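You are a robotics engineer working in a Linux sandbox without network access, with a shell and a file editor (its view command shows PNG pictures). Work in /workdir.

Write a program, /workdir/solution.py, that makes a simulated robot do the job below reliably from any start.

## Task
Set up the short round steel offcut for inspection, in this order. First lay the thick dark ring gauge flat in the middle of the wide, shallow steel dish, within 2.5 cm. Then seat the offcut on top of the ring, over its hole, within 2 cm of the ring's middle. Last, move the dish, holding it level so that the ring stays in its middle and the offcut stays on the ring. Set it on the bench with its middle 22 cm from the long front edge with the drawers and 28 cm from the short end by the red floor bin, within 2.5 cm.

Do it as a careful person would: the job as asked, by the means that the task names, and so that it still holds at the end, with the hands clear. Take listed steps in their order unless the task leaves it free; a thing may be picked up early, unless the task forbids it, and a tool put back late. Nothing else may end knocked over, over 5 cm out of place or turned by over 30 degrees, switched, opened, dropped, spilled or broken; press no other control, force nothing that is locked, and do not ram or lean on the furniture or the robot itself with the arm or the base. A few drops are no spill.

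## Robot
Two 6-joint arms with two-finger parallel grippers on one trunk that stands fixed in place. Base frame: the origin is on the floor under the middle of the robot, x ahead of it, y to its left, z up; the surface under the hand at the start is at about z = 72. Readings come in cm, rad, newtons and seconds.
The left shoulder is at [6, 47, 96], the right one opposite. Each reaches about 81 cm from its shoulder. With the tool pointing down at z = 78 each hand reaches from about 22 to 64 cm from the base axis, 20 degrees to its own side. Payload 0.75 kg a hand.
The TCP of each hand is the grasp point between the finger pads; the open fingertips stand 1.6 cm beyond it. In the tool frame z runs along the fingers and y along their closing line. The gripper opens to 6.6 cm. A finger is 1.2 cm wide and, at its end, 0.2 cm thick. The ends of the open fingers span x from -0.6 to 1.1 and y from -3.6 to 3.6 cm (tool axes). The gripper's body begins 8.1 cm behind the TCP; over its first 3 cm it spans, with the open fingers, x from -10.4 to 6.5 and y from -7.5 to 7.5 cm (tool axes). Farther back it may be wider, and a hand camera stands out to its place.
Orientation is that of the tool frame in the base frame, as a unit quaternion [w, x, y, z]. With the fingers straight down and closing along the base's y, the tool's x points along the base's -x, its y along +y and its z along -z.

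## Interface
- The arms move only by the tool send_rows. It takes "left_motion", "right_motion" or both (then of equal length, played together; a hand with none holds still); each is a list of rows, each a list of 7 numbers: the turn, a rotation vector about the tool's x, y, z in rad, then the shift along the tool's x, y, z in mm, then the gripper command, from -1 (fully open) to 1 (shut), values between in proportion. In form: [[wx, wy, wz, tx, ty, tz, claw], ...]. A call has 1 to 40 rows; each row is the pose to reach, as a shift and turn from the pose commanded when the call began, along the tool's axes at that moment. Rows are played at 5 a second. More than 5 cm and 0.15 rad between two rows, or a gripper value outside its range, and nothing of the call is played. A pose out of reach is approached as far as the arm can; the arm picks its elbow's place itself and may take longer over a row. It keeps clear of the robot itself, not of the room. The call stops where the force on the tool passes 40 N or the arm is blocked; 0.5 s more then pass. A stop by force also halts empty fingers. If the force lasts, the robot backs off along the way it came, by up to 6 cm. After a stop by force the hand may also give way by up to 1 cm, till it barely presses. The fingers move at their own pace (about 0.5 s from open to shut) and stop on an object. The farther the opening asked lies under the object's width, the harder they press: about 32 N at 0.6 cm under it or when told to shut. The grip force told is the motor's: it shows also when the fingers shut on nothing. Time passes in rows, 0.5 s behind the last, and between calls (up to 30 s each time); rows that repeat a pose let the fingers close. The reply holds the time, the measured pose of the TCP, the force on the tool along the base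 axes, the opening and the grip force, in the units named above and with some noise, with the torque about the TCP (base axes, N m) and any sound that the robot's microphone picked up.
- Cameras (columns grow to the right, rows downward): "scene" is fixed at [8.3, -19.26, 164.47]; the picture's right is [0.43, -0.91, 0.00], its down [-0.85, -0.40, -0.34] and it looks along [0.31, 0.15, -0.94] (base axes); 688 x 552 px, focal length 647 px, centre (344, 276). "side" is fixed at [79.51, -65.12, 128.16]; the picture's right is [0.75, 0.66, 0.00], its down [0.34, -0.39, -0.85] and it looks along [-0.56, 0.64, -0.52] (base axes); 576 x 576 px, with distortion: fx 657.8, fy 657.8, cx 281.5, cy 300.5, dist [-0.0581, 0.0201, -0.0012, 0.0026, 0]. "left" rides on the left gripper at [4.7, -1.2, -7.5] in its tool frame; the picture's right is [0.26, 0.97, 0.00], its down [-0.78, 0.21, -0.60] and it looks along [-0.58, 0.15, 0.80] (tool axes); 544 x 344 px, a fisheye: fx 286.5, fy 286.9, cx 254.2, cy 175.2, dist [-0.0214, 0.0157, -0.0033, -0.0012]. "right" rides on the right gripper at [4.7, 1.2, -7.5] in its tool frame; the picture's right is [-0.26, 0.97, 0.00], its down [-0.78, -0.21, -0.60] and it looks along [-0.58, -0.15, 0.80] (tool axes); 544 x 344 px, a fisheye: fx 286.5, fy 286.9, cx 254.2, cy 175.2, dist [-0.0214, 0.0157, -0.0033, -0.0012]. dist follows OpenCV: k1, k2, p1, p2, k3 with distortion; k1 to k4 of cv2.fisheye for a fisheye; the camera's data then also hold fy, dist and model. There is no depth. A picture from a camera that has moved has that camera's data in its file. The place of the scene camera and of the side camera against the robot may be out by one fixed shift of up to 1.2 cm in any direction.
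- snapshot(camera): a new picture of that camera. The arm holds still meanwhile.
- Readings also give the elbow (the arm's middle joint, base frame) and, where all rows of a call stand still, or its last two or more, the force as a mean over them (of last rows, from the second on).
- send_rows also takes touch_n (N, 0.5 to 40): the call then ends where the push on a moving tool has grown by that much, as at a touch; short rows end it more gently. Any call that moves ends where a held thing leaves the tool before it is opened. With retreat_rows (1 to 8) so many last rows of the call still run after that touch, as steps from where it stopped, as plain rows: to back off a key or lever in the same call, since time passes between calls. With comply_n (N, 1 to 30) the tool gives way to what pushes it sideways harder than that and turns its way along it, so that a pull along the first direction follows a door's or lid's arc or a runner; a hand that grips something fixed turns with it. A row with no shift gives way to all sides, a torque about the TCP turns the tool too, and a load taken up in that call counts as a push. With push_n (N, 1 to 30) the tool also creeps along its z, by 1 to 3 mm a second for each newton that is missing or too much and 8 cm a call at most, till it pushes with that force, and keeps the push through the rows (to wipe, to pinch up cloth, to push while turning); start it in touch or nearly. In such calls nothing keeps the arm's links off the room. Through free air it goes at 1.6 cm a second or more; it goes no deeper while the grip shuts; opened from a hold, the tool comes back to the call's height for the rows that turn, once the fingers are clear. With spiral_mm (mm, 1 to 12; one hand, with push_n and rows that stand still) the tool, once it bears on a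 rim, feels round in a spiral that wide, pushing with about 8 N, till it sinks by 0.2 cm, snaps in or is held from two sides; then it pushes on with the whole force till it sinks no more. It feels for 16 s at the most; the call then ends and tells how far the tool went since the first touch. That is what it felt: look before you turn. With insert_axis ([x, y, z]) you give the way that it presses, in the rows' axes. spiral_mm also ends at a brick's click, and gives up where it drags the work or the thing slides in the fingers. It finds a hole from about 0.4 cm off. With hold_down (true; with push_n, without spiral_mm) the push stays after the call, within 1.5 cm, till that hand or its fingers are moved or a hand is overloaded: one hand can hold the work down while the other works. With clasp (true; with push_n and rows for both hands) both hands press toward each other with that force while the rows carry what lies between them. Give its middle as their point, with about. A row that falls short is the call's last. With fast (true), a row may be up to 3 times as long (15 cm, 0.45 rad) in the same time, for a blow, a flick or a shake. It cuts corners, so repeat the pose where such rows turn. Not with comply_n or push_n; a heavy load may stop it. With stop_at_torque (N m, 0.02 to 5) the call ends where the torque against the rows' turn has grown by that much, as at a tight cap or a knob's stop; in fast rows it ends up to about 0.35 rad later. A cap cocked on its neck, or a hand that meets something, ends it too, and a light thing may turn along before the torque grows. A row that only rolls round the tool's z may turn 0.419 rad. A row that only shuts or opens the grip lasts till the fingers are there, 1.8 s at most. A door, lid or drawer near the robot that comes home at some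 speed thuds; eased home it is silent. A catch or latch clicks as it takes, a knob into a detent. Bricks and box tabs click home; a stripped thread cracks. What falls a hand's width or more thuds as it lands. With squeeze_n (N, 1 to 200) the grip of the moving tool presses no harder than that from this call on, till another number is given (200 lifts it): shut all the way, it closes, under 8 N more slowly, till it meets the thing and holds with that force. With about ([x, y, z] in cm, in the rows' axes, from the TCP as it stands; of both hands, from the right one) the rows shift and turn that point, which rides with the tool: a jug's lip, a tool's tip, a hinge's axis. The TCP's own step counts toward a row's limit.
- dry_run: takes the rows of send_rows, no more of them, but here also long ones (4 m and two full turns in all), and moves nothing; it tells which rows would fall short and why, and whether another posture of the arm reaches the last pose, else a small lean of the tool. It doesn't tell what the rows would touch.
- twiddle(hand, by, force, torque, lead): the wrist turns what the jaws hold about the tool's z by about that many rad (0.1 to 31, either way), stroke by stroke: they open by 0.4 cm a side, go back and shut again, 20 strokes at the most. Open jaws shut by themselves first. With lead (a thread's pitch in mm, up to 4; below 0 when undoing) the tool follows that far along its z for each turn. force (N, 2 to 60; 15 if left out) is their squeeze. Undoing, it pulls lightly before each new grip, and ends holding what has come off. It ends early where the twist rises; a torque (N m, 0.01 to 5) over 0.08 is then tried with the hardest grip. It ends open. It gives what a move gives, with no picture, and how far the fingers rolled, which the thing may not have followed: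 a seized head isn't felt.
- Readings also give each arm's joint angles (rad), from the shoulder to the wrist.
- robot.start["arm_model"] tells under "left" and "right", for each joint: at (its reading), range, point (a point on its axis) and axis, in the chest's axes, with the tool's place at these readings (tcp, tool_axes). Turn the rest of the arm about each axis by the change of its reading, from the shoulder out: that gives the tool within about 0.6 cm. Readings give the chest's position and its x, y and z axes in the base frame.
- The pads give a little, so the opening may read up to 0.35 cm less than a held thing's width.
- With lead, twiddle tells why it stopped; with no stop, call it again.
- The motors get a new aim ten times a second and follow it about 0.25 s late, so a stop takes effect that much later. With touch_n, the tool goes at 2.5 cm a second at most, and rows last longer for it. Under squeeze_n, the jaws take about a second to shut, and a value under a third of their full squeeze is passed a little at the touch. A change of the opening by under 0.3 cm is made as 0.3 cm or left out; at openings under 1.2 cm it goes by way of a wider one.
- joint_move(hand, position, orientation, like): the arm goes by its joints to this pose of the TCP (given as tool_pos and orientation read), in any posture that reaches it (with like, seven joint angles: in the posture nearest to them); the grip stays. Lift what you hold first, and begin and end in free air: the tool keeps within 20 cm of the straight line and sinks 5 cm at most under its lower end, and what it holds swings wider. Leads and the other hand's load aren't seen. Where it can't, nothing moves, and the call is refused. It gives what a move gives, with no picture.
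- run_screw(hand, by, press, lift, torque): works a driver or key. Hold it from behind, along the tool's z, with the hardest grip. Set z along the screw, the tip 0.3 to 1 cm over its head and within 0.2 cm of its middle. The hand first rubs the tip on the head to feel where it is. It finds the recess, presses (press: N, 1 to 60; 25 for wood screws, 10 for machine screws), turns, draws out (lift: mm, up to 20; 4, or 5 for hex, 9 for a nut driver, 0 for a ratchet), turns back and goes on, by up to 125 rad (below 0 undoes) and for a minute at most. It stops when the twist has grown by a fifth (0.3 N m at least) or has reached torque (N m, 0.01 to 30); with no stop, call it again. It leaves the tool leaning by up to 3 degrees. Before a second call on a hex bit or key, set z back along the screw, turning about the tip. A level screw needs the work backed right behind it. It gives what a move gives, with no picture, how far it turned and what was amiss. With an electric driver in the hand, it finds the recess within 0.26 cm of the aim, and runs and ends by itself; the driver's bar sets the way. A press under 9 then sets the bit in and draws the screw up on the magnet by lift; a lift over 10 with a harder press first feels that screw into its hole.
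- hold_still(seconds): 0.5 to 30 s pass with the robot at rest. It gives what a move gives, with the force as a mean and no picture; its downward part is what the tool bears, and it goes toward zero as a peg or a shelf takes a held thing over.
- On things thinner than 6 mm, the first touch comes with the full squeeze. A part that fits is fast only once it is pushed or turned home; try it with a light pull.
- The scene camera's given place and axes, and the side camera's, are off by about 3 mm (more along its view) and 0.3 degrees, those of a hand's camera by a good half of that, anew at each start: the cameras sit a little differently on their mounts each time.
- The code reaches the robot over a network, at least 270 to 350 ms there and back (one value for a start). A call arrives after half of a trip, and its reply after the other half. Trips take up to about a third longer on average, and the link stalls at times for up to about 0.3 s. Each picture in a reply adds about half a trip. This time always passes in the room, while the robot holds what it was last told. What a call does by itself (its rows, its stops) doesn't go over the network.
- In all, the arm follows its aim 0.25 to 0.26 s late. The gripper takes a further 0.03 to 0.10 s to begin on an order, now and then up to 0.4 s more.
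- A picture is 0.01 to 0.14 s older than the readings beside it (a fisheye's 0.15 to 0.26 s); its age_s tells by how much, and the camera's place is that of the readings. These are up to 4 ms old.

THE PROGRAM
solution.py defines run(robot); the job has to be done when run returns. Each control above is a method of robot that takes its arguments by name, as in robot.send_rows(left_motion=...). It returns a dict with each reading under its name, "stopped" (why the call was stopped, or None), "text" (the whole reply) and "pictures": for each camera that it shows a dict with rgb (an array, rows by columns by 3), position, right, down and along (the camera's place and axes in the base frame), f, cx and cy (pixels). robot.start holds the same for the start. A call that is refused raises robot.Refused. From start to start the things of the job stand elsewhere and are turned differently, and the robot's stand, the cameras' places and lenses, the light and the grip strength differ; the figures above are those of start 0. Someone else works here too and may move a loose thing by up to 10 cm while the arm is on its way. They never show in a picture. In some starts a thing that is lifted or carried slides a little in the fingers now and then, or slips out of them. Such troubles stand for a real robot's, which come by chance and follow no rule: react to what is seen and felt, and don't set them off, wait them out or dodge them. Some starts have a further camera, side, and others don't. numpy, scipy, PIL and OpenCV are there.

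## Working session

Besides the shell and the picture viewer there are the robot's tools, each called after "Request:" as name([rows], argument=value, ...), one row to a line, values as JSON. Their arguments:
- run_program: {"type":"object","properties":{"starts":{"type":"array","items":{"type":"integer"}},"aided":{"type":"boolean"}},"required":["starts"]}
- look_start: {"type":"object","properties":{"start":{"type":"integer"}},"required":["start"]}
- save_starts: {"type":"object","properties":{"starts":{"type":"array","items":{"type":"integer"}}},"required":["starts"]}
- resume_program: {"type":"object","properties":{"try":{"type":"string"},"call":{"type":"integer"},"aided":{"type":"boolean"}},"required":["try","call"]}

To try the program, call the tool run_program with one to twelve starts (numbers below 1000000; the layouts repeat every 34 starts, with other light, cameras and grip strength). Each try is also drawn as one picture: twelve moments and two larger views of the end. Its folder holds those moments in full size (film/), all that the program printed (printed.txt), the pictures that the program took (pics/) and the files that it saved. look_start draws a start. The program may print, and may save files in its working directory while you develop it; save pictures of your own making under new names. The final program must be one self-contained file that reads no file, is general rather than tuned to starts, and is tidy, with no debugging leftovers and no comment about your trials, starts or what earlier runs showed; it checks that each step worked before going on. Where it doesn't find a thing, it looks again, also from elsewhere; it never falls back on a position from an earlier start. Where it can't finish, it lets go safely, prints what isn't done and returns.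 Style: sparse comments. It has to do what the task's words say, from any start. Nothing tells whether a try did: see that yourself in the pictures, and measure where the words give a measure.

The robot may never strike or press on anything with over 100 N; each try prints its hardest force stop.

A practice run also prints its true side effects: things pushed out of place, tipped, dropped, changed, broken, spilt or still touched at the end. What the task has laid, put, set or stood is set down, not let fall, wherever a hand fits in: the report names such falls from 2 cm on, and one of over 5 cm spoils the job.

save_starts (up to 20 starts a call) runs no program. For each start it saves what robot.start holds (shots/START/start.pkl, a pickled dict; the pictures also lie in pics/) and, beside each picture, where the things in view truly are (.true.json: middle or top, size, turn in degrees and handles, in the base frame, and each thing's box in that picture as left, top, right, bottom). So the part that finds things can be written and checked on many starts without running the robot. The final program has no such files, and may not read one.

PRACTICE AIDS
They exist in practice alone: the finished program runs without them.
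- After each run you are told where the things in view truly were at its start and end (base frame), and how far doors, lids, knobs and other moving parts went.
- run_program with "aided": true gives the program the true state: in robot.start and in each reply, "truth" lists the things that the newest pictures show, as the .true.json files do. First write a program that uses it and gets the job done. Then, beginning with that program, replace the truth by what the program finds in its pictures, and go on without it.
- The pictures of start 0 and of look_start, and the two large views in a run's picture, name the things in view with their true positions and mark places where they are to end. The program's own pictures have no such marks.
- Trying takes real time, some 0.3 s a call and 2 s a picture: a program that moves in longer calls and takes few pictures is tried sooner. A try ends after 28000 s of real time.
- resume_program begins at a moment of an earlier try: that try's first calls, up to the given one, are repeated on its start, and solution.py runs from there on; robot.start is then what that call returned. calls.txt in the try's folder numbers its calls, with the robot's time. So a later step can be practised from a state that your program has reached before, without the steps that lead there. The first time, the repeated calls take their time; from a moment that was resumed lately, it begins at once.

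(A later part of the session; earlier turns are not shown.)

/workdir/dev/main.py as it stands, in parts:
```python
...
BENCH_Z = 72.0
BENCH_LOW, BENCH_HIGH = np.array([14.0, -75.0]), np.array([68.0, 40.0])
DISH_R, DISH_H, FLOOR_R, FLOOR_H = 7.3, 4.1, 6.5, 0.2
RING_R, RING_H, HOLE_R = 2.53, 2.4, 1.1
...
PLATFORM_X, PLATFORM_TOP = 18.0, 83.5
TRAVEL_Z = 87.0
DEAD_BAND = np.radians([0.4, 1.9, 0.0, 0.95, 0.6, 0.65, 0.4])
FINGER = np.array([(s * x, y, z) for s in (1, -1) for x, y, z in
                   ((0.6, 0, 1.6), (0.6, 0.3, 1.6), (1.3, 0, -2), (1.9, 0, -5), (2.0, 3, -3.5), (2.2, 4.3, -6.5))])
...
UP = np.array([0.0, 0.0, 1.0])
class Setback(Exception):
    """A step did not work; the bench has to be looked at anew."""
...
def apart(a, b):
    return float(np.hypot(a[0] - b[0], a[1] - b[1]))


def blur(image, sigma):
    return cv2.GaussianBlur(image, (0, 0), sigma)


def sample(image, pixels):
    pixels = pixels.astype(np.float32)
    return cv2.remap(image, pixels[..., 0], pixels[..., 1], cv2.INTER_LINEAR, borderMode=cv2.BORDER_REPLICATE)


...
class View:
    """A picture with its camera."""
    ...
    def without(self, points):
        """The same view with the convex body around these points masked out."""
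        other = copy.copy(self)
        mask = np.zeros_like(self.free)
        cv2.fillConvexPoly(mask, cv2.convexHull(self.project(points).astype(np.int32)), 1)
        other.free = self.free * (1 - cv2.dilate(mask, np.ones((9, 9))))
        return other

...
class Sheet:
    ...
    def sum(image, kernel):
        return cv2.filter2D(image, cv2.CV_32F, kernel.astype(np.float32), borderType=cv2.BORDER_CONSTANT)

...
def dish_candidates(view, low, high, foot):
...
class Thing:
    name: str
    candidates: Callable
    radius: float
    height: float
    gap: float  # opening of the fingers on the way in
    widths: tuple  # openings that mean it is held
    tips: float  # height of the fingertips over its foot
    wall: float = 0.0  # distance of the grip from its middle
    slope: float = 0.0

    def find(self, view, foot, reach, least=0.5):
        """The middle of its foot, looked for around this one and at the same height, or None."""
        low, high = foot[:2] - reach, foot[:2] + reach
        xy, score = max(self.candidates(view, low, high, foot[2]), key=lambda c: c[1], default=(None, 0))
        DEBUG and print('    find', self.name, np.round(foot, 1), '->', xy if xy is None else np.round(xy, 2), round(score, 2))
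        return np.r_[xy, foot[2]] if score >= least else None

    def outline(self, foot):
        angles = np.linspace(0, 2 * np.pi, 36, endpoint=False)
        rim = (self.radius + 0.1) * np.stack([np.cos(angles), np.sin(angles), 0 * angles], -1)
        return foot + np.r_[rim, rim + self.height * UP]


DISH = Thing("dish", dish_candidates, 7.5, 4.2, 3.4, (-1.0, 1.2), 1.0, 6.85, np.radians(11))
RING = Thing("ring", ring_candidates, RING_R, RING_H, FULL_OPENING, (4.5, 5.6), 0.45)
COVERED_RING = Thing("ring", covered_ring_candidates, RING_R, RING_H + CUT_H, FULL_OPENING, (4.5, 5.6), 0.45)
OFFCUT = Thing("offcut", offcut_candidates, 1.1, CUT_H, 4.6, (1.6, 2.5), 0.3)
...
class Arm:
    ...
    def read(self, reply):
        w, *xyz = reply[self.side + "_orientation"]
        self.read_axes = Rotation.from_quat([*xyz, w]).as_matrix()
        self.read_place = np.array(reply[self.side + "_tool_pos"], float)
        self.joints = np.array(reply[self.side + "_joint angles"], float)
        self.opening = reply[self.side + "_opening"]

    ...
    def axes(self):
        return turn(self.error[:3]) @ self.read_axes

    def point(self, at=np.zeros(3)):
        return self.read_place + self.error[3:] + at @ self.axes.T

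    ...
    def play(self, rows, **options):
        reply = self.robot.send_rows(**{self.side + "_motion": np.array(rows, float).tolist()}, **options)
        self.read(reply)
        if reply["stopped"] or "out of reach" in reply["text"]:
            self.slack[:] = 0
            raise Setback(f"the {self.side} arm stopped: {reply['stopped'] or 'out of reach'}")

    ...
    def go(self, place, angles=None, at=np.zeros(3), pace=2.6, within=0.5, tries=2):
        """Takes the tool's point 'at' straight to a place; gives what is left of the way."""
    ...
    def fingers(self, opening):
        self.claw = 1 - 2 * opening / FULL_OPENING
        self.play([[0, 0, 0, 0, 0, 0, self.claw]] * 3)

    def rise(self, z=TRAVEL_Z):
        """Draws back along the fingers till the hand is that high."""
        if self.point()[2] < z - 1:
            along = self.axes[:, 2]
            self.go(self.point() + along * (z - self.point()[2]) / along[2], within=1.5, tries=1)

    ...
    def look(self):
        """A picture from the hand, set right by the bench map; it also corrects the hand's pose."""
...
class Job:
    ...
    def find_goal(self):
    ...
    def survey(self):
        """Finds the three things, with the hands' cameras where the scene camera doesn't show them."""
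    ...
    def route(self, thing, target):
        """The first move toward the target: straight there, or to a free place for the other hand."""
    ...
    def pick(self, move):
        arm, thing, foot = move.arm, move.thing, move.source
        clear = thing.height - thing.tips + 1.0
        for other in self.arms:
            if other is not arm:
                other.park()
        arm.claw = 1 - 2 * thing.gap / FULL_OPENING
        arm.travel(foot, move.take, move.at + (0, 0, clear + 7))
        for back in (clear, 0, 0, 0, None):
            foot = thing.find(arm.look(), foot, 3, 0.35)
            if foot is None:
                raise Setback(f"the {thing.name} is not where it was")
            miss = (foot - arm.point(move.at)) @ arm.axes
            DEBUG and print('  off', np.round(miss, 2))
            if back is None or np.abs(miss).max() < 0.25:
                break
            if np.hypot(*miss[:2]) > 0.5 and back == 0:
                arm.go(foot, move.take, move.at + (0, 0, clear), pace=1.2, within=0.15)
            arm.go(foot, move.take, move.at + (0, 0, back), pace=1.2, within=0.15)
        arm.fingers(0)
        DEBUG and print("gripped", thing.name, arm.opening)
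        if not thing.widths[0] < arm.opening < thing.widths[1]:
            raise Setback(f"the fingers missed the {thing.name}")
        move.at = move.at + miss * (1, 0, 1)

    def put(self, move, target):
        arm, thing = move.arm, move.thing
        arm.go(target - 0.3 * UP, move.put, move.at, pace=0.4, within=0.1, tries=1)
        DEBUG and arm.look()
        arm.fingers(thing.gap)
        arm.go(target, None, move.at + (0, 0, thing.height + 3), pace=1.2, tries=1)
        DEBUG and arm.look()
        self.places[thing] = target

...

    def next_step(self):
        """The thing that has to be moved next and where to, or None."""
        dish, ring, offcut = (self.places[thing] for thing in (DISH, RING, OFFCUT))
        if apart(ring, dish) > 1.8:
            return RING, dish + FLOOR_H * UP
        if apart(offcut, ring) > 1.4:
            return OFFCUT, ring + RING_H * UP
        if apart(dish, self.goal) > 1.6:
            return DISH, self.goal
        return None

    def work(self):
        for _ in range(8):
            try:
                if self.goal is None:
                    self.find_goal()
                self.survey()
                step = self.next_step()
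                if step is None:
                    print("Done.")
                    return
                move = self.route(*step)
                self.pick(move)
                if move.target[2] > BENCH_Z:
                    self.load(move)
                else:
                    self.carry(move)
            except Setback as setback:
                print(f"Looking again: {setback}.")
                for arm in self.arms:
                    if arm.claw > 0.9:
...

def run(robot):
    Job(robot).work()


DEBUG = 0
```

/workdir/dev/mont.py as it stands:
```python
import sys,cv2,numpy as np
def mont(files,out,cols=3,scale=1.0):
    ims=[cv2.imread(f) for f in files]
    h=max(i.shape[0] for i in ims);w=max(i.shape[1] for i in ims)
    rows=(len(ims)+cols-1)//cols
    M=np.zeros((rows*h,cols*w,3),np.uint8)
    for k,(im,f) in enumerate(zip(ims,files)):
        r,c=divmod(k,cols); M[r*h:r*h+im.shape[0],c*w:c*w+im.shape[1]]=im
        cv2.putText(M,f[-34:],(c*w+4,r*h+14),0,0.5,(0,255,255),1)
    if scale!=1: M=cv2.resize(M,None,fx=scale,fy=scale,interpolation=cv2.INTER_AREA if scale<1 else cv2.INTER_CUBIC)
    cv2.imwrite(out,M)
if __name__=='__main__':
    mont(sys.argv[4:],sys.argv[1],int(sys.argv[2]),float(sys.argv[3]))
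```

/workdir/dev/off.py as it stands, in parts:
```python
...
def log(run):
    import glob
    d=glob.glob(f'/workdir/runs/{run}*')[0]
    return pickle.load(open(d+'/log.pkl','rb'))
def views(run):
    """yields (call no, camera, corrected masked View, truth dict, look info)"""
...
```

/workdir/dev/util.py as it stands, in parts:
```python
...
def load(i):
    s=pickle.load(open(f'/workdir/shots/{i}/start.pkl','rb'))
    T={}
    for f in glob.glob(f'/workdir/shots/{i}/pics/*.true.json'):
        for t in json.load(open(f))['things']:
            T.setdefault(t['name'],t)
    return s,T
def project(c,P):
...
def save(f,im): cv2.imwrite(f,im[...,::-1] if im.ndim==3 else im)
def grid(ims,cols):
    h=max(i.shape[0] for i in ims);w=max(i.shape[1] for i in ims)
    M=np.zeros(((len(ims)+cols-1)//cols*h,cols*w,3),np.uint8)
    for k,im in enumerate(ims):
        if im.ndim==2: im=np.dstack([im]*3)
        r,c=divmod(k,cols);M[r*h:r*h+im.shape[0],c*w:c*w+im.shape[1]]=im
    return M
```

Request:
run_program(starts=[7], aided=true)

```text
start 7: the program ran to its end; ended at 573 s after 254 calls; force stops 1, the hardest at 40 N; side effects: ring gauge was dropped, not set down; ring gauge doesn't lie flat; thread ring gauge was let fall 19 cm into its place; picture: runs/008_start7/film.png
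truly, at the start (base frame, cm): thread ring gauge middle [37.7, -13.9, 73.2], turned -179.0 degrees; steel parts dish middle [29.8, -31.5, 74.1], turned 163.0 degrees; steel offcut middle [30.2, -16.8, 72.7], turned -12.0 degrees; steel bench top top [49.0, -60.0, 72.0], turned -180.0 degrees; bolt middle [49.0, -9.8, 72.9], turned 180.0 degrees; green start button middle [61.6, -41.0, 79.1], slid to -0.0 (shut 0.0, open 0.4); outfeed switch middle [61.6, -34.0, 79.7], turned to 0.0 degrees (shut 0.0, open 60.0); black stop button middle [61.6, -47.5, 79.1], slid to -0.0 (shut 0.0, open 0.4); infeed switch middle [61.6, -27.0, 79.7], turned to 0.0 degrees (shut 0.0, open 60.0); blue reset button middle [61.6, -54.0, 79.1], slid to -0.0 (shut 0.0, open 0.4); red emergency stop middle [63.0, -61.3, 80.9], slid to 0.0 (shut 0.0, open 0.6); bronze drive nut middle [65.0, -2.0, 74.0], turned -160.0 degrees; white jog dies button middle [71.5, -41.0, 79.1], slid to -0.0 (shut 0.0, open 0.4); work lamp switch middle [71.5, -34.0, 79.7], turned to 60.0 degrees (shut 0.0, open 60.0); grey jog pusher button middle [71.5, -47.5, 79.1], slid to -0.0 (shut 0.0, open 0.4); bronze drive nut middle [66.0, 7.0, 74.0], turned -140.0 degrees
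truly, at the end (base frame, cm): thread ring gauge middle [36.3, -60.8, 74.5], turned 44.0 degrees; steel parts dish middle [29.8, -31.5, 74.1], turned 163.0 degrees; steel offcut middle [30.2, -16.8, 72.7], turned -12.0 degrees; steel bench top top [49.0, -60.0, 72.0], turned -180.0 degrees; oil can middle [71.0, 31.0, 81.3], turned -172.0 degrees; red emergency stop middle [63.0, -61.3, 80.9], slid to 0.0 (shut 0.0, open 0.6); blue reset button middle [61.6, -54.0, 79.1], slid to -0.0 (shut 0.0, open 0.4); bronze drive nut middle [66.0, 7.0, 74.0], turned -140.0 degrees; black stop button middle [61.6, -47.5, 79.1], slid to -0.0 (shut 0.0, open 0.4); open tin of grease middle [75.0, 16.5, 73.5], turned 180.0 degrees; green start button middle [61.6, -41.0, 79.1], slid to -0.0 (shut 0.0, open 0.4); bronze drive nut middle [65.0, -2.0, 74.0], turned -160.0 degrees; yellow zero button middle [71.5, -54.0, 79.1], slid to -0.0 (shut 0.0, open 0.4); outfeed switch middle [61.6, -34.0, 79.7], turned to 0.0 degrees (shut 0.0, open 60.0); grey jog pusher button middle [71.5, -47.5, 79.1], slid to -0.0 (shut 0.0, open 0.4); bolt middle [49.0, -9.8, 72.9], turned 180.0 degrees
truly, parts that move: green start button slides from 0 (shut) to 4 (open) mm: -0 at the start, -0 to -0 on the way, -0 at the end; outfeed switch turns from 0 (shut) to 60 (open) degrees: 0 at the start, 0 to 0 on the way, 0 at the end; black stop button slides from 0 (shut) to 4 (open) mm: -0 at the start, -0 to -0 on the way, -0 at the end; infeed switch turns from 0 (shut) to 60 (open) degrees: 0 at the start, 0 to 0 on the way, 0 at the end; blue reset button slides from 0 (shut) to 4 (open) mm: -0 at the start, -0 to -0 on the way, -0 at the end; red emergency stop slides from 0 (shut) to 6 (open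) mm: 0 at the start, 0 to 0 on the way, 0 at the end; white jog dies button slides from 0 (shut) to 4 (open) mm: -0 at the start, -0 to -0 on the way, -0 at the end; work lamp switch turns from 0 (shut) to 60 (open) degrees: 60 at the start, 60 to 60 on the way, 60 at the end
goal [36.96750516 12.00239131]
survey {'dish': [30.7, -31.3, 72.0], 'ring': [38.4, -13.7, 72.0], 'offcut': [30.9, -16.6, 72.0]}
route right ring [ 38.4 -13.7  72. ] [ 30.7 -31.3  72.2] [[46.0, 0.0, 0.0], [33.0, 0.0, 0.0]] 0.0
gripped ring 5.19
Looking again: the right arm stopped: stopped in row 3 (right hand): the force on the tool passed its limit at 40 N (the readings are from after the stop); the commanded pose is now the measured one.
Looking again: the ring can't be found.
survey {'dish': [30.8, -31.3, 72.0], 'ring': [48.6, -71.5, 72.0], 'offcut': [30.9, -16.6, 72.0]}
route right ring [ 48.6 -71.5  72. ] [ 30.8 -31.3  72.2] [[-30.0, 0.0, 0.0], [33.0, 0.0, 0.0]] 0.1
Looking again: the ring is not where it was.
Looking again: the ring can't be found.
Looking again: the ring can't be found.
Looking again: the ring can't be found.
Looking again: the ring can't be found.
Looking again: the ring can't be found.
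```

```bash
cd /workdir; grep -n "Looking again" runs/008_start7/dbg.txt | head -2; sed -n '/^route/,/Looking again/p' runs/008_start7/dbg.txt | cut -c1-200 | head -50; ls runs/008_start7/pics | grep png | head -24 | tr '\n' ' '
```

```text
71:Looking again: the right arm stopped: stopped in row 3 (right hand): the force on the tool passed its limit at 40 N (the readings are from after the stop); the commanded pose is now the measured one.
180:Looking again: the ring can't be found.
route right ring [ 38.4 -13.7  72. ] [ 30.7 -31.3  72.2] [[46.0, 0.0, 0.0], [33.0, 0.0, 0.0]] 0.0
  go right [ 38.4 -13.7  87. ] [46.  0.  0.] miss [-0.22 -0.39 -0.98] [ 0.4 -1.5 -1.2]
  go right [ 38.4 -13.7  72. ] [46.  0.  0.] miss [ 0.03  0.04 -0.04] [-0.2 -0.   0.3]
  [20 right] 
    reg 179 97 [-0.2  1.8 -2. ] [ 0.71 -0.13  0.31] wide
    find ring [ 38.4 -13.7  72. ] -> [ 38.52 -13.75] 0.8
  off [ 0.11  0.24 10.24]
  go right [ 38.5 -13.7  72. ] [46.  0.  0.] miss [0.02 0.02 0.09] [-0.1  0.  -0.3]
  [22 right] 
    reg 91 33 [-0.2  1.9 -2.1] [ 0.69 -0.22  0.32] 
    find ring [ 38.5 -13.7  72. ] -> [ 38.42 -13.8 ] 0.64
  off [0.06 0.09 3.05]
  go right [ 38.4 -13.8  72. ] [46.  0.  0.] miss [-0.15  0.12 -0.1 ] [0.1 0.2 0.4]
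  go right [ 38.4 -13.8  72. ] [46.  0.  0.] miss [-0.08  0.01  0.  ] [ 0.3 -0.3 -0. ]
  [25 right] 
    reg 42 15 [-0.2  1.5 -2.4] [ 0.65 -0.1   0.16] 
    find ring [ 38.4 -13.8  72. ] -> [ 38.34 -13.74] 0.68
  off [ 0.03 -0.09 -0.16]
gripped ring 5.19
  go right [ 38.3 -13.7  75. ] [46. -0. -1.] miss [-0.37 -0.2  -0.61] [-0.3 -0.7  0.4]
  go right [ 38.3 -13.7  75. ] [46. -0. -1.] miss [ 0.04 -0.16 -0.03] [ 0.  -0.  -0.4]
  [29 right] {'gauge': ([37.7, -14.0, 76.2], 1)}
    reg 73 21 [-0.3  1.9 -2.2] [ 0.68 -0.23  0.26] 
    find ring [ 38.4 -14.   75.1] -> [ 38.38 -13.89] 0.57
  go right [ 36.5 -17.9  75. ] [46. -1. -1.] miss [0.29 0.06 0.17] [-0.   0.5  0.2]
  go right [ 36.5 -17.9  77. ] [46. -0. -1.] miss [-0.27  0.02 -0.06] [ 0.1 -0.4  0.4]
  go right [ 36.5 -17.9  77. ] [46. -0. -1.] miss [-0.01  0.04 -0.05] [ 0.1  0.3 -0.4]
  [33 right] {'gauge': ([35.9, -17.8, 78.0], 1)}
    reg 98 36 [-0.3  1.7 -2.3] [ 0.67 -0.15  0.23] 
    find dish [ 30.7 -31.3  72. ] -> [ 31.5  -29.37] 0.3
  go right [ 30.7 -31.3  77. ] [33.  0.  0.] miss [0.14 0.27 0.22] [-0.2  0.5  0.8]
  go right [ 30.7 -31.3  77. ] [33.  0.  0.] miss [ 0.03 -0.02 -0.01] [ 0.2  0.1 -0.4]
  [36 right] {'gauge': ([30.1, -31.3, 78.0], 1)}
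    reg 75 32 [-0.2  1.3 -2.1] [ 0.61 -0.1   0.1 ] wide
    find ring [ 30.7 -31.2  76.9] -> [ 30.66 -31.17] 0.68
    find dish [ 30.7 -31.3  72. ] -> [ 30.69 -31.51] 0.97
  go right [ 30.7 -31.5  73. ] [33.  0.  0.] miss [-0.27 -0.07  0.34] [-0.8 -0.3  0.3]
  !! call 38 stopped in row 3 (right hand): the force on the tool passed its limit at 40 N (the readings are from after the stop); the commanded pose is now the measured one ['stops so far: 1, the har
Looking again: the right arm stopped: stopped in row 3 (right hand): the force on the tool passed its limit at 40 N (the readings are from after the stop); the commanded pose is now the measured one.
route right ring [ 48.6 -71.5  72. ] [ 30.8 -31.3  72.2] [[-30.0, 0.0, 0.0], [33.0, 0.0, 0.0]] 0.1
  !! call 79 None ['heard: thud', 'stops so far: 1, the hardest at 40 N']
  go right [ 48.6 -71.5  87. ] [-30.   0.   0.] miss [-0.06 -0.15  0.2 ] [-0.2 -0.2 -0.3]
  !! call 80 None ['stops so far: 1, the hardest at 40 N']
  go right [ 48.6 -71.5  72. ] [-30.   0.   0.] miss [ 0.27 -0.2   0.01] [-0.2  0.3  0.1]
  [81 right] {'gauge': ([36.3, -60.8, 74.5], 90)}
    reg 130 79 [ 1.6  0.8 -2.2] [0.74 0.28 0.15] wide
    find ring [ 48.6 -71.5  72. ] -> None 0
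Looking again: the ring is not where it was.
000_left.png 000_right.png 000_scene.png 000_side.png 005_scene.png 009_left.png 012_left.png 016_left.png 019_left.png 023_scene.png 027_right.png 030_right.png 033_right.png 038_right.png 043_right.png 047_right.png 055_scene.png 059_right.png 061_right.png 064_right.png 066_right.png 069_right.png 071_right.png 074_right.png 
```

```bash
cd /workdir/dev; python3 - <<'E'
from off import *
L=log('008');n=0
for name,kw,o in L:
    if name in('start','look'): continue
    n+=1
    if 17<=n<=41 and name=='send_rows':
        r=kw.get('right_motion')
        if r: print(n,len(r),np.round(r[-1],2),o['right_tool_pos'],o['right_force'],o.get('right_mean force'),o['right_moment'],o['right_opening'],o['right_grip_force'])
    if n==38: print(o['text'][:600])
E
cd ..; python3 dev/mont.py dev/m1.png 3 0.8 runs/008_start7/pics/0{16,19,33,38,43,47}_*.png
```

```text
18 21 [ 3.0000e-02  1.0000e-02 -1.2500e+00  1.8368e+02  4.3695e+02  9.8820e+01
 -1.0000e+00] [38.2, -14.11, 86.02] [-12.4, -13.3, -1.2] [-11.97, -12.9, -0.34] [0.3, -0.22, -0.03] 6.6 0.1
19 4 [-3.000e-02 -2.000e-02  2.000e-02 -1.490e+00  4.100e-01  2.457e+01
 -1.000e+00] [38.49, -13.72, 83.96] [2.9, 3.7, 4.0] [3.12, 3.91, 5.36] [-0.29, 0.13, 0.05] 6.6 0.0
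21 9 [ 3.000e-02 -3.000e-02 -5.000e-02  4.130e+00  6.220e+00  7.255e+01
 -1.000e+00] [37.81, -13.58, 76.78] [4.4, 4.5, 4.8] [4.2, 3.36, 4.84] [-0.2, 0.28, -0.07] 6.6 0.2
23 5 [-1.000e-02  0.000e+00 -0.000e+00  1.630e+00  3.470e+00  3.046e+01
 -1.000e+00] [37.58, -13.47, 73.63] [4.2, 2.4, 5.2] [3.51, 3.32, 4.66] [-0.31, 0.15, 0.04] 6.6 0.1
24 3 [ 0.01 -0.    0.   -4.43 -2.9  -4.17 -1.  ] [37.65, -13.55, 73.73] [-12.7, -12.5, 4.0] [-10.98, -11.68, 4.2] [0.32, -0.18, -0.02] 6.6 0.0
26 3 [0. 0. 0. 0. 0. 0. 1.] [37.67, -13.57, 73.75] [-8.2, -9.5, 5.4] [-10.11, -11.29, 4.87] [0.33, 0.03, -0.02] 5.19 27.2
27 5 [-1.000e-02 -2.000e-02  0.000e+00 -4.900e-01  2.500e-01 -4.146e+01
  1.000e+00] [37.33, -13.76, 76.12] [12.1, 13.5, -12.9] [11.5, 12.85, -12.43] [0.21, -0.29, 0.09] 5.14 26.2
28 3 [  0.02  -0.03  -0.   -10.14  -3.37  -9.95   1.  ] [37.7, -13.72, 76.7] [-2.0, -2.3, -12.3] [-2.08, -1.84, -12.22] [0.2, -0.05, -0.04] 5.14 25.7
30 5 [-0.000e+00  1.000e-02 -0.000e+00  4.615e+01 -1.365e+01  4.110e+00
  1.000e+00] [36.12, -17.58, 76.81] [12.0, 12.6, -10.3] [11.12, 12.34, -10.82] [-0.25, 0.23, 0.04] 5.14 25.8
31 4 [-1.000e-02  1.000e-02 -0.000e+00  3.920e+00  5.550e+00 -1.839e+01
  1.000e+00] [35.59, -17.62, 78.57] [11.6, 10.9, -11.8] [10.47, 9.81, -12.07] [0.13, -0.2, 0.07] 5.14 25.6
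32 3 [ 0.02 -0.02  0.   -3.4  -3.07 -0.05  1.  ] [35.81, -17.59, 78.59] [8.7, 9.9, -10.0] [8.66, 8.61, -10.05] [-0.3, 0.15, 0.04] 5.14 26.1
34 13 [-2.0000e-02  1.0000e-02  2.4000e-01  1.4032e+02 -4.7720e+01 -2.2600e+00
  1.0000e+00] [30.24, -30.84, 78.88] [11.2, 7.7, -10.8] [10.28, 8.19, -10.47] [-0.25, 0.26, 0.07] 5.14 25.3
35 3 [ 2.000e-02  4.000e-02 -1.000e-02  8.970e+00 -2.000e-01  1.127e+01
  1.000e+00] [30.12, -31.09, 78.65] [3.2, 1.5, 3.3] [4.21, 1.69, 2.41] [-0.05, 0.14, -0.07] 5.14 26.0
37 7 [-1.000e-02  1.000e-02  2.000e-02  3.210e+00 -2.550e+00  3.828e+01
  1.000e+00] [29.85, -31.47, 75.13] [-6.9, -2.9, 18.3] [-6.43, -2.2, 17.99] [-0.39, 0.34, 0.0] 5.12 25.0
38 3 [ 1.00e-02 -2.00e-02 -2.00e-02 -1.04e+01 -1.83e+00  1.34e+00  1.00e+00] [30.05, -31.4, 75.01] [0.8, 2.3, 1.8] [-19.99, -9.77, 28.86] [-0.29, -0.29, 0.03] 5.05 23.4
clock: 87.4
left_tool_pos: [35.4, 60.86, 96.42]
left_orientation: [-0.021, -0.226, 0.973, -0.035]
left_force: [5.2, 2.3, 2.6]
left_mean force: [-1.13, -1.63, 1.8]
left_moment: [-0.11, 0.35, 0.02]
left_opening: 6.6
left_grip_force: 0.2
left_joint angles: [-0.476, -0.021, 0.0, 1.925, 0.061, 1.299, -0.038]
left_elbow: [10.69, 49.4, 126.11]
right_tool_pos: [30.05, -31.4, 75.01]
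right_orientation: [0.01, -0.292, 0.956, -0.001]
right_force: [0.8, 2.3, 1.8]
right_mean force: [-19.99, -9.77, 28.86]
right_moment: [-0.29, -0.29, 0.03]
right_opening: 5.05
right_grip_force: 23.4
right_joint angles: [0.581
39 3 [ 0.    0.    0.    0.    0.    0.   -0.21] [30.04, -31.4, 75.01] [-0.6, 1.0, 1.4] [0.87, 1.67, 1.5] [-0.17, -0.16, 0.08] 5.05 24.0
40 7 [-0.0000e+00 -2.0000e-02  0.0000e+00 -6.2500e+00 -2.6000e-01 -1.2557e+02
 -2.1000e-01] [29.7, -31.46, 86.62] [-0.7, -0.5, -15.0] [-1.45, -1.0, -13.46] [0.24, -0.25, -0.05] 5.05 23.3
41 15 [-0.0000e+00  1.0000e-02  1.0000e+00  1.1926e+02 -2.7813e+02 -8.5400e+01
 -2.1000e-01] [35.34, -60.76, 95.27] [-13.5, 6.7, -7.9] [-12.11, 6.13, -7.24] [-0.29, -0.29, 0.04] 5.05 24.1
```

View /workdir/dev/m1.png

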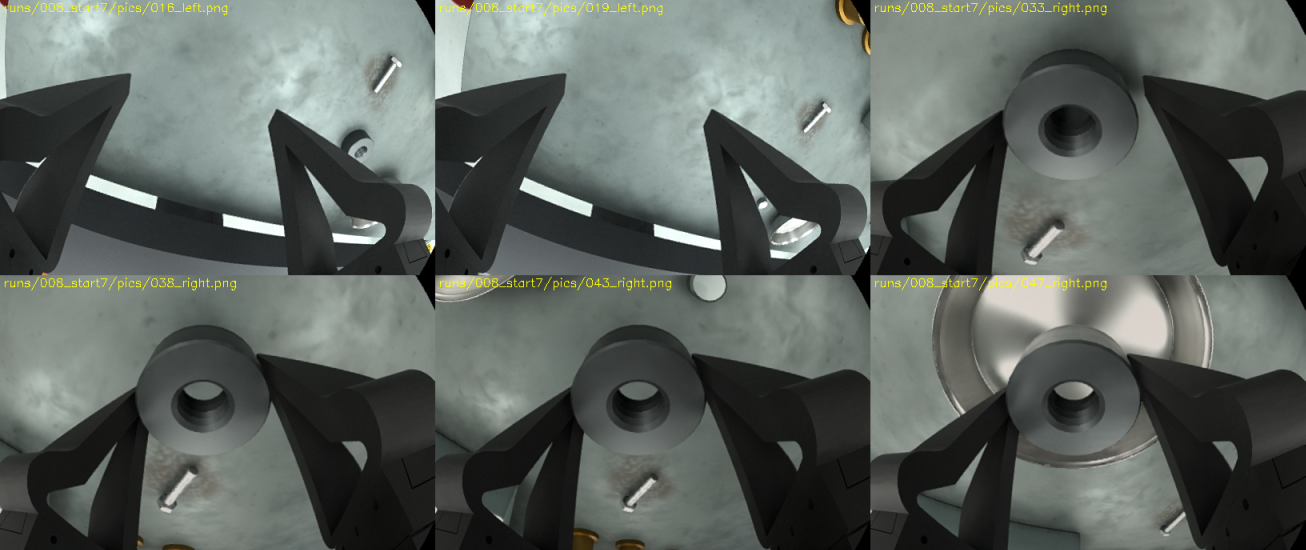

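```bash
cd /workdir/dev; cat > t10.py <<'E'
from off import *
from util import load,project
import matplotlib
E
python3 - <<'E'
from off import *
from util import load,project
zs=np.arange(72,76.7,0.05); rs=np.arange(4,8,0.025)
ang=np.linspace(0,2*np.pi,90,endpoint=False)
def resp(v,c):
    g=np.hypot(*np.gradient(M.blur(v.grey,0.7))).astype(np.float32)
    out=np.zeros((len(zs),len(rs)))
    for i,z in enumerate(zs):
        P=np.stack([c[0]+rs[:,None]*np.cos(ang),c[1]+rs[:,None]*np.sin(ang),z+0*rs[:,None]*ang],-1)
        px=v.project(P); s=M.sample(v.free,px)>0.99
        e=M.sample(g,px); e=e**2/(e**2+0.04**2)
        out[i]=(e*s).sum(1)/np.maximum(s.sum(1),20)
    return out
V=views('008'); ims=[]
tot=0
for n,c,v,T,i in V:
    if c=='right' and 'dish' in T and n>40:
        d=np.array(T['dish']['centre'][:2])+[0.72,0.15]
        px=v.project(np.r_[d,74])
        if 120<px[0]<420 and 40<px[1]<200 and len(ims)<5:
            r=resp(v,d); tot=tot+r; ims.append(r); print(n,np.round(v.place,1))
ims.append(tot/len(ims))
print(V[0][3].get('dish') or [T['dish'] for n,c,v,T,i in V if 'dish' in T][0])
save('m1.png',grid([cv2.resize((np.clip(r,0,1)*255).astype(np.uint8)[::-1],None,fx=2.5,fy=3) for r in ims],3))
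s,T=load(0)
im=s['pictures']['side']['rgb'][400:560,80:260]
save('m2.png',cv2.resize(im,None,fx=4,fy=4,interpolation=cv2.INTER_CUBIC))
E
```

```text
51 [ 29.8 -34.4  98.3]
93 [ 30.  -34.3  98.3]
127 [ 29.8 -34.4  98.1]
161 [ 30.  -34.5  98.1]
195 [ 29.8 -34.5  98.2]
{'name': 'steel parts dish', 'centre': [29.8, -31.5, 74.1], 'size': [15.0, 14.6, 4.2], 'yaw': 163.0, 'tilt': 0, 'foot_top_z': [72.0, 76.2]}
```

View /workdir/dev/m1.png

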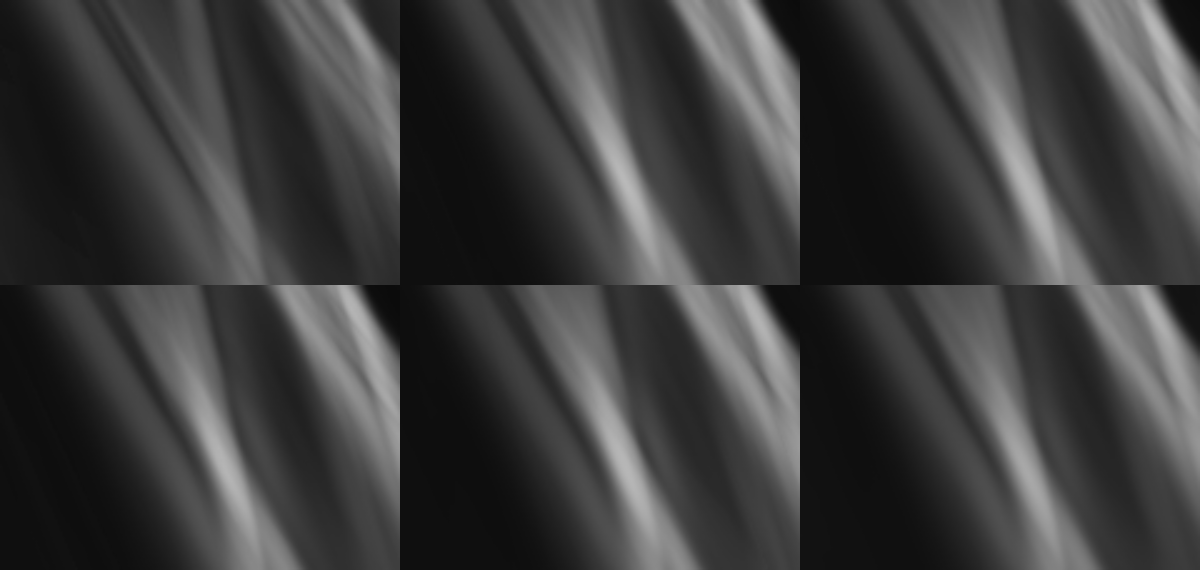

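View /workdir/dev/m2.png

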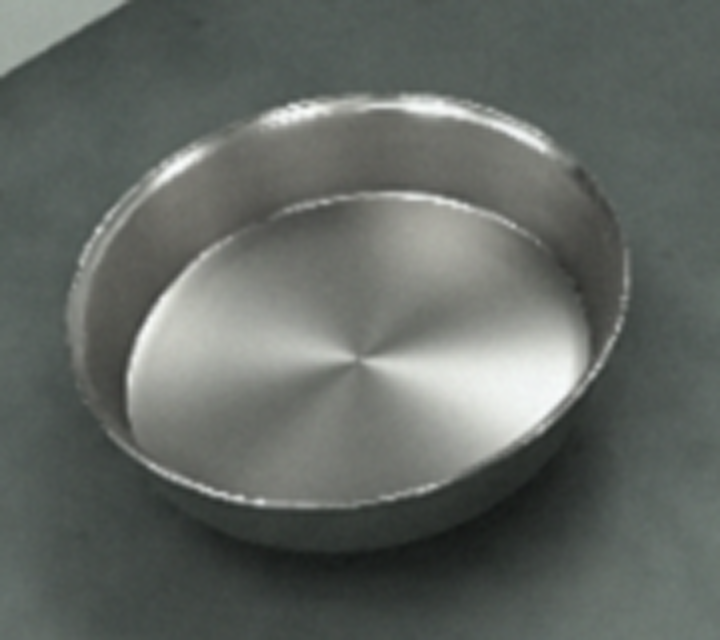

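```bash
cd /workdir/dev; cat > t10.py <<'E'
from off import *
from util import load
S=[]
for i in range(0,40):
    s,T=load(i); v=M.View(s['pictures']['scene']); 
    if 'steel parts dish' in T: S.append((i,v,np.array(T['steel parts dish']['centre'][:2])))
def score(v,c):
    r=M.dish_candidates(v,c-3,c+3,72.0)
    return r[0][1] if r else 0
for fh,fr in ((0.2,6.5),(1.0,6.4),(1.6,6.4),(1.6,6.3),(1.6,6.2),(1.6,6.1),(1.3,6.3),(1.9,6.3),(2.2,6.3)):
    M.FLOOR_H,M.FLOOR_R=fh,fr
    x=np.array([score(v,c) for i,v,c in S]); print(fh,fr,np.round(np.percentile(x,[10,25,50,75,90]),2))
M.FLOOR_H,M.FLOOR_R=1.6,6.3
for dh,dr in ((4.1,7.3),(4.1,7.2),(4.1,7.4),(3.9,7.3),(4.2,7.35),(4.0,7.35)):
    M.DISH_H,M.DISH_R=dh,dr
    x=np.array([score(v,c) for i,v,c in S]); print(dh,dr,np.round(np.percentile(x,[10,25,50,75,90]),2))
E
python3 t10.py
```

```text
0.2 6.5 [0.57 0.62 0.72 0.83 0.87]
1.0 6.4 [0.59 0.66 0.74 0.87 0.91]
1.6 6.4 [0.57 0.64 0.73 0.86 0.91]
1.6 6.3 [0.6  0.65 0.76 0.9  0.92]
1.6 6.2 [0.59 0.65 0.76 0.88 0.9 ]
1.6 6.1 [0.58 0.64 0.73 0.8  0.84]
1.3 6.3 [0.6  0.66 0.77 0.89 0.92]
1.9 6.3 [0.57 0.63 0.75 0.9  0.91]
2.2 6.3 [0.57 0.6  0.73 0.88 0.9 ]
4.1 7.3 [0.6  0.65 0.76 0.9  0.92]
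4.1 7.2 [0.55 0.6  0.7  0.82 0.85]
4.1 7.4 [0.61 0.69 0.82 0.94 0.97]
3.9 7.3 [0.58 0.64 0.75 0.89 0.9 ]
4.2 7.35 [0.61 0.68 0.8  0.91 0.96]
4.0 7.35 [0.6  0.66 0.79 0.92 0.94]
```

```bash
cd /workdir/dev; python3 - <<'E'
s=open('main.py').read()
s=s.replace("DISH_R, DISH_H, FLOOR_R, FLOOR_H = 7.3, 4.1, 6.5, 0.2","DISH_R, DISH_H, FLOOR_R, FLOOR_H = 7.38, 4.1, 6.3, 1.45")
s=s.replace("(-1.0, 1.2), 1.0, 6.85, np.radians(11))","(-1.0, 1.2), 1.9, 6.7, np.radians(18))")
old=s[s.index("    def put(self, move"):s.index("    def next_step(")]
new='''    def check_hold(self, move):
        """Notes how the thing lies in the fingers; gives the picture of what is around it."""
        arm, thing = move.arm, move.thing
        view = arm.look()
        foot = thing.find(view, arm.point(move.at), 2, 0.3)
        if not thing.held_by(arm) or (foot is None and thing.wall):
            raise Setback(f"the {thing.name} is no longer in the fingers")
        if foot is not None:
            DEBUG and print('  slid', np.round((foot - arm.point()) @ arm.axes - move.at, 2), arm.opening)
            move.at = (foot - arm.point()) @ arm.axes
        return view.without(thing.outline(arm.point(move.at)))

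    def convey(self, move, place, angles):
        """Takes the held thing over a place, low, but clear of the dish's rim."""
        arm, thing, dish = move.arm, move.thing, self.places[DISH]
        start = arm.point(move.at)
        path = np.linspace(start[:2], place[:2], 41)
        near = np.flatnonzero(np.linalg.norm(path - dish[:2], axis=1) < DISH.radius + thing.radius + 4)
        if thing is DISH:
            legs = [(start, DISH_LIFT), (place, DISH_LIFT)]
        elif not len(near):
            legs = [(start, LOW_LIFT), (place, LOW_LIFT)]
        else:
            legs = [(start, LOW_LIFT), (path[near[0]], LOW_LIFT)] if near[0] else []
            legs += [(path[near[0]], HIGH_LIFT), (place, HIGH_LIFT)]
        for k, (xy, lift) in enumerate(legs, 1):
            last = k == len(legs)
            arm.go([*xy[:2], BENCH_Z + lift], angles if last else None, move.at, pace=0.5 if k == 1 else 1.2, within=0.3)
            if k == 1:
                self.check_hold(move)

    def aim(self, move, holder):
        """Hovers with the held thing right over its place; gives that place."""
        arm, target = move.arm, move.target
        for attempt in range(5):
            view = self.check_hold(move)
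            if holder is not None:
                foot = target - holder.seat * UP
                foot = holder.find(view, foot, 3, 0.4)
                if foot is None:
                    raise Setback(f"the {holder.name} is not where it was")
                target = foot + holder.seat * UP
            if attempt and apart(arm.point(move.at), target) < 0.3:
                break
            if apart(arm.point(move.at), target) > 1:
                arm.go([*target[:2], arm.point(move.at)[2]], move.put, move.at, pace=0.8, within=0.2)
            arm.go(target + 0.9 * UP, move.put, move.at, pace=0.8, within=0.15)
        return target

    def put(self, move, target):
        arm, thing = move.arm, move.thing
        try:
            arm.go(target - 0.25 * UP, None, move.at, pace=0.35, within=0.1, tries=1)
        except Setback:
            if arm.point(move.at)[2] > target[2] + 1.5 and thing.held_by(arm):
                raise
        DEBUG and arm.look()
        self.places[thing] = arm.point(move.at)
        arm.fingers(thing.gap)

    def transfer(self, move, holder):
        arm, thing = move.arm, move.thing
        try:
            self.pick(move)
            try:
                self.convey(move, move.target, move.put)
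                self.put(move, self.aim(move, holder))
            except Setback:
                if thing.held_by(arm) and not arm.lost:
                    self.convey(move, move.source, move.take)
                    self.put(move, move.source)
                raise
        finally:
            arm.let_go(thing.gap)

'''
s=s.replace(old,new)
s=s.replace('''        if not thing.widths[0] < arm.opening < thing.widths[1]:
            raise Setback(f"the fingers missed''','''        if not thing.held_by(arm):
            raise Setback(f"the fingers missed''')
s=s.replace("        move.at = move.at + miss * (1, 0, 1)\n","        move.at, move.source = move.at + miss * (1, 0, 1), foot\n")
s=s.replace('''    def outline(self, foot):''','''    def held_by(self, arm):
        return arm.claw == 1 and self.widths[0] < arm.opening < self.widths[1]

    def outline(self, foot):''')
s=s.replace("    wall: float = 0.0  # distance","    seat: float = 0.0  # height at which it bears another thing\n    wall: float = 0.0  # distance")
s=s.replace("1.9, 6.7, np.radians(18))","1.9, FLOOR_H, 6.7, np.radians(18))")
s=s.replace("FULL_OPENING, (4.5, 5.6), 0.45)","FULL_OPENING, (4.5, 5.6), 0.45, RING_H)")
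s=s.replace("TRAVEL_Z = 87.0\n","TRAVEL_Z = 87.0\nDISH_LIFT, LOW_LIFT, HIGH_LIFT = 1.5, 3.0, 5.0\n")
s=s.replace('''    def rise(self''','''    def let_go(self, opening):
        if self.claw == 1:
            self.fingers(opening)
        self.go(self.point() - 5 * self.axes[:, 2], pace=1.0, within=1.0, tries=1)
        DEBUG and self.look()

    def rise(self''')
s=s.replace('''        self.read(reply)
        if reply["stopped"]''','''        self.read(reply)
        self.lost = bool(reply["stopped"]) and "force" not in reply["stopped"] and "blocked" not in reply["stopped"]
        if reply["stopped"]''')
old=s[s.index("    def next_step("):s.index("def run(robot)")]
new='''    def next_step(self):
        """The thing that has to be moved next, where to and onto what; None if all is done."""
        dish, ring, offcut = (self.places[thing] for thing in (DISH, RING, OFFCUT))
        if apart(ring, dish) > 1.8:
            return RING, dish + DISH.seat * UP, DISH
        if apart(offcut, ring) > 1.4:
            return OFFCUT, ring + RING.seat * UP, COVERED_RING
        if apart(dish, self.goal) > 1.6:
            return DISH, self.goal, None
        return None

    def work(self):
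        for _ in range(7):
            try:
                if self.goal is None:
                    self.find_goal()
                self.survey()
                step = self.next_step()
                if step is None:
                    print("Done.")
                    return
                thing, target, holder = step
                move = self.route(thing, target)
                self.transfer(move, holder if move.target is target else None)
            except Setback as setback:
                print(f"Looking again: {setback}.")
                if DEBUG and 'be found' in str(setback): return


'''
s=s.replace(old,new)
open('main.py','w').write(s)
E
cat main.py tail.py > ../solution.py
```

```text
(no output)
```

Request:
run_program(starts=[7], aided=true)

```text
start 7: the program ran to its end; ended at 221 s after 112 calls; force stops 0; side effects: none; picture: runs/009_start7/film.png
truly, at the start (base frame, cm): thread ring gauge middle [37.7, -13.9, 73.2], turned -179.0 degrees; steel parts dish middle [29.8, -31.5, 74.1], turned 163.0 degrees; steel offcut middle [30.2, -16.8, 72.7], turned -12.0 degrees; steel bench top top [49.0, -60.0, 72.0], turned -180.0 degrees; bolt middle [49.0, -9.8, 72.9], turned 180.0 degrees; green start button middle [61.6, -41.0, 79.1], slid to -0.0 (shut 0.0, open 0.4); outfeed switch middle [61.6, -34.0, 79.7], turned to 0.0 degrees (shut 0.0, open 60.0); black stop button middle [61.6, -47.5, 79.1], slid to -0.0 (shut 0.0, open 0.4); infeed switch middle [61.6, -27.0, 79.7], turned to 0.0 degrees (shut 0.0, open 60.0); blue reset button middle [61.6, -54.0, 79.1], slid to -0.0 (shut 0.0, open 0.4); red emergency stop middle [63.0, -61.3, 80.9], slid to 0.0 (shut 0.0, open 0.6); bronze drive nut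 middle [65.0, -2.0, 74.0], turned -160.0 degrees; white jog dies button middle [71.5, -41.0, 79.1], slid to -0.0 (shut 0.0, open 0.4); work lamp switch middle [71.5, -34.0, 79.7], turned to 60.0 degrees (shut 0.0, open 60.0); grey jog pusher button middle [71.5, -47.5, 79.1], slid to -0.0 (shut 0.0, open 0.4); bronze drive nut middle [66.0, 7.0, 74.0], turned -140.0 degrees
truly, at the end (base frame, cm): thread ring gauge middle [37.6, 13.0, 74.6], turned 149.0 degrees; steel parts dish middle [37.3, 12.9, 74.1], turned 143.0 degrees; steel offcut middle [37.8, 13.1, 76.5], turned -46.0 degrees; steel bench top top [49.0, -60.0, 72.0], turned -180.0 degrees; red emergency stop middle [63.0, -61.3, 80.9], slid to 0.0 (shut 0.0, open 0.6); blue reset button middle [61.6, -54.0, 79.1], slid to -0.0 (shut 0.0, open 0.4); black stop button middle [61.6, -47.5, 79.1], slid to -0.0 (shut 0.0, open 0.4); green start button middle [61.6, -41.0, 79.1], slid to -0.0 (shut 0.0, open 0.4); yellow zero button middle [71.5, -54.0, 79.1], slid to -0.0 (shut 0.0, open 0.4); outfeed switch middle [61.6, -34.0, 79.7], turned to 0.0 degrees (shut 0.0, open 60.0); grey jog pusher button middle [71.5, -47.5, 79.1], slid to -0.0 (shut 0.0, open 0.4); white jog dies button middle [71.5, -41.0, 79.1], slid to -0.0 (shut 0.0, open 0.4); gauge jaw middle [73.0, -76.0, 76.1], slid to 0.0 (shut 0.0, open 10.0)
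truly, parts that move: green start button slides from 0 (shut) to 4 (open) mm: -0 at the start, -0 to -0 on the way, -0 at the end; outfeed switch turns from 0 (shut) to 60 (open) degrees: 0 at the start, 0 to 0 on the way, 0 at the end; black stop button slides from 0 (shut) to 4 (open) mm: -0 at the start, -0 to -0 on the way, -0 at the end; infeed switch turns from 0 (shut) to 60 (open) degrees: 0 at the start, 0 to 0 on the way, 0 at the end; blue reset button slides from 0 (shut) to 4 (open) mm: -0 at the start, -0 to -0 on the way, -0 at the end; red emergency stop slides from 0 (shut) to 6 (open) mm: 0 at the start, 0 to 0 on the way, 0 at the end; white jog dies button slides from 0 (shut) to 4 (open) mm: -0 at the start, -0 to -0 on the way, -0 at the end; work lamp switch turns from 0 (shut) to 60 (open) degrees: 60 at the start, 60 to 60 on the way, 60 at the end
goal [36.93342871 11.99009049]
survey {'dish': [30.6, -31.3, 72.0], 'ring': [38.4, -13.7, 72.0], 'offcut': [30.9, -16.6, 72.0]}
route right ring [ 38.4 -13.7  72. ] [ 30.6 -31.3  73.4] [[46.0, 0.0, 0.0], [33.0, 0.0, 0.0]] 0.0
gripped ring 5.19
survey {'dish': [30.6, -31.3, 72.0], 'ring': [30.8, -31.2, 73.4], 'offcut': [30.9, -16.6, 72.0]}
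route right offcut [ 30.9 -16.6  72. ] [ 30.8 -31.2  75.9] [[51.0, 0.0, 0.0], [33.0, 0.0, 0.0]] 0.0
gripped offcut 2.06
survey {'dish': [30.6, -31.2, 72.0], 'ring': [30.8, -31.3, 73.4], 'offcut': [30.7, -31.2, 75.9]}
route right dish [ 30.6 -31.2  72. ] [36.9 12.  72. ] [[3.0, 0.0, 18.0], [-13.0, 0.0, 18.0]] 1.8
gripped dish 0.33
survey {'dish': [38.0, 13.0, 72.0], 'ring': [38.3, 13.2, 73.4], 'offcut': [38.1, 13.2, 75.9]}
Done.
```

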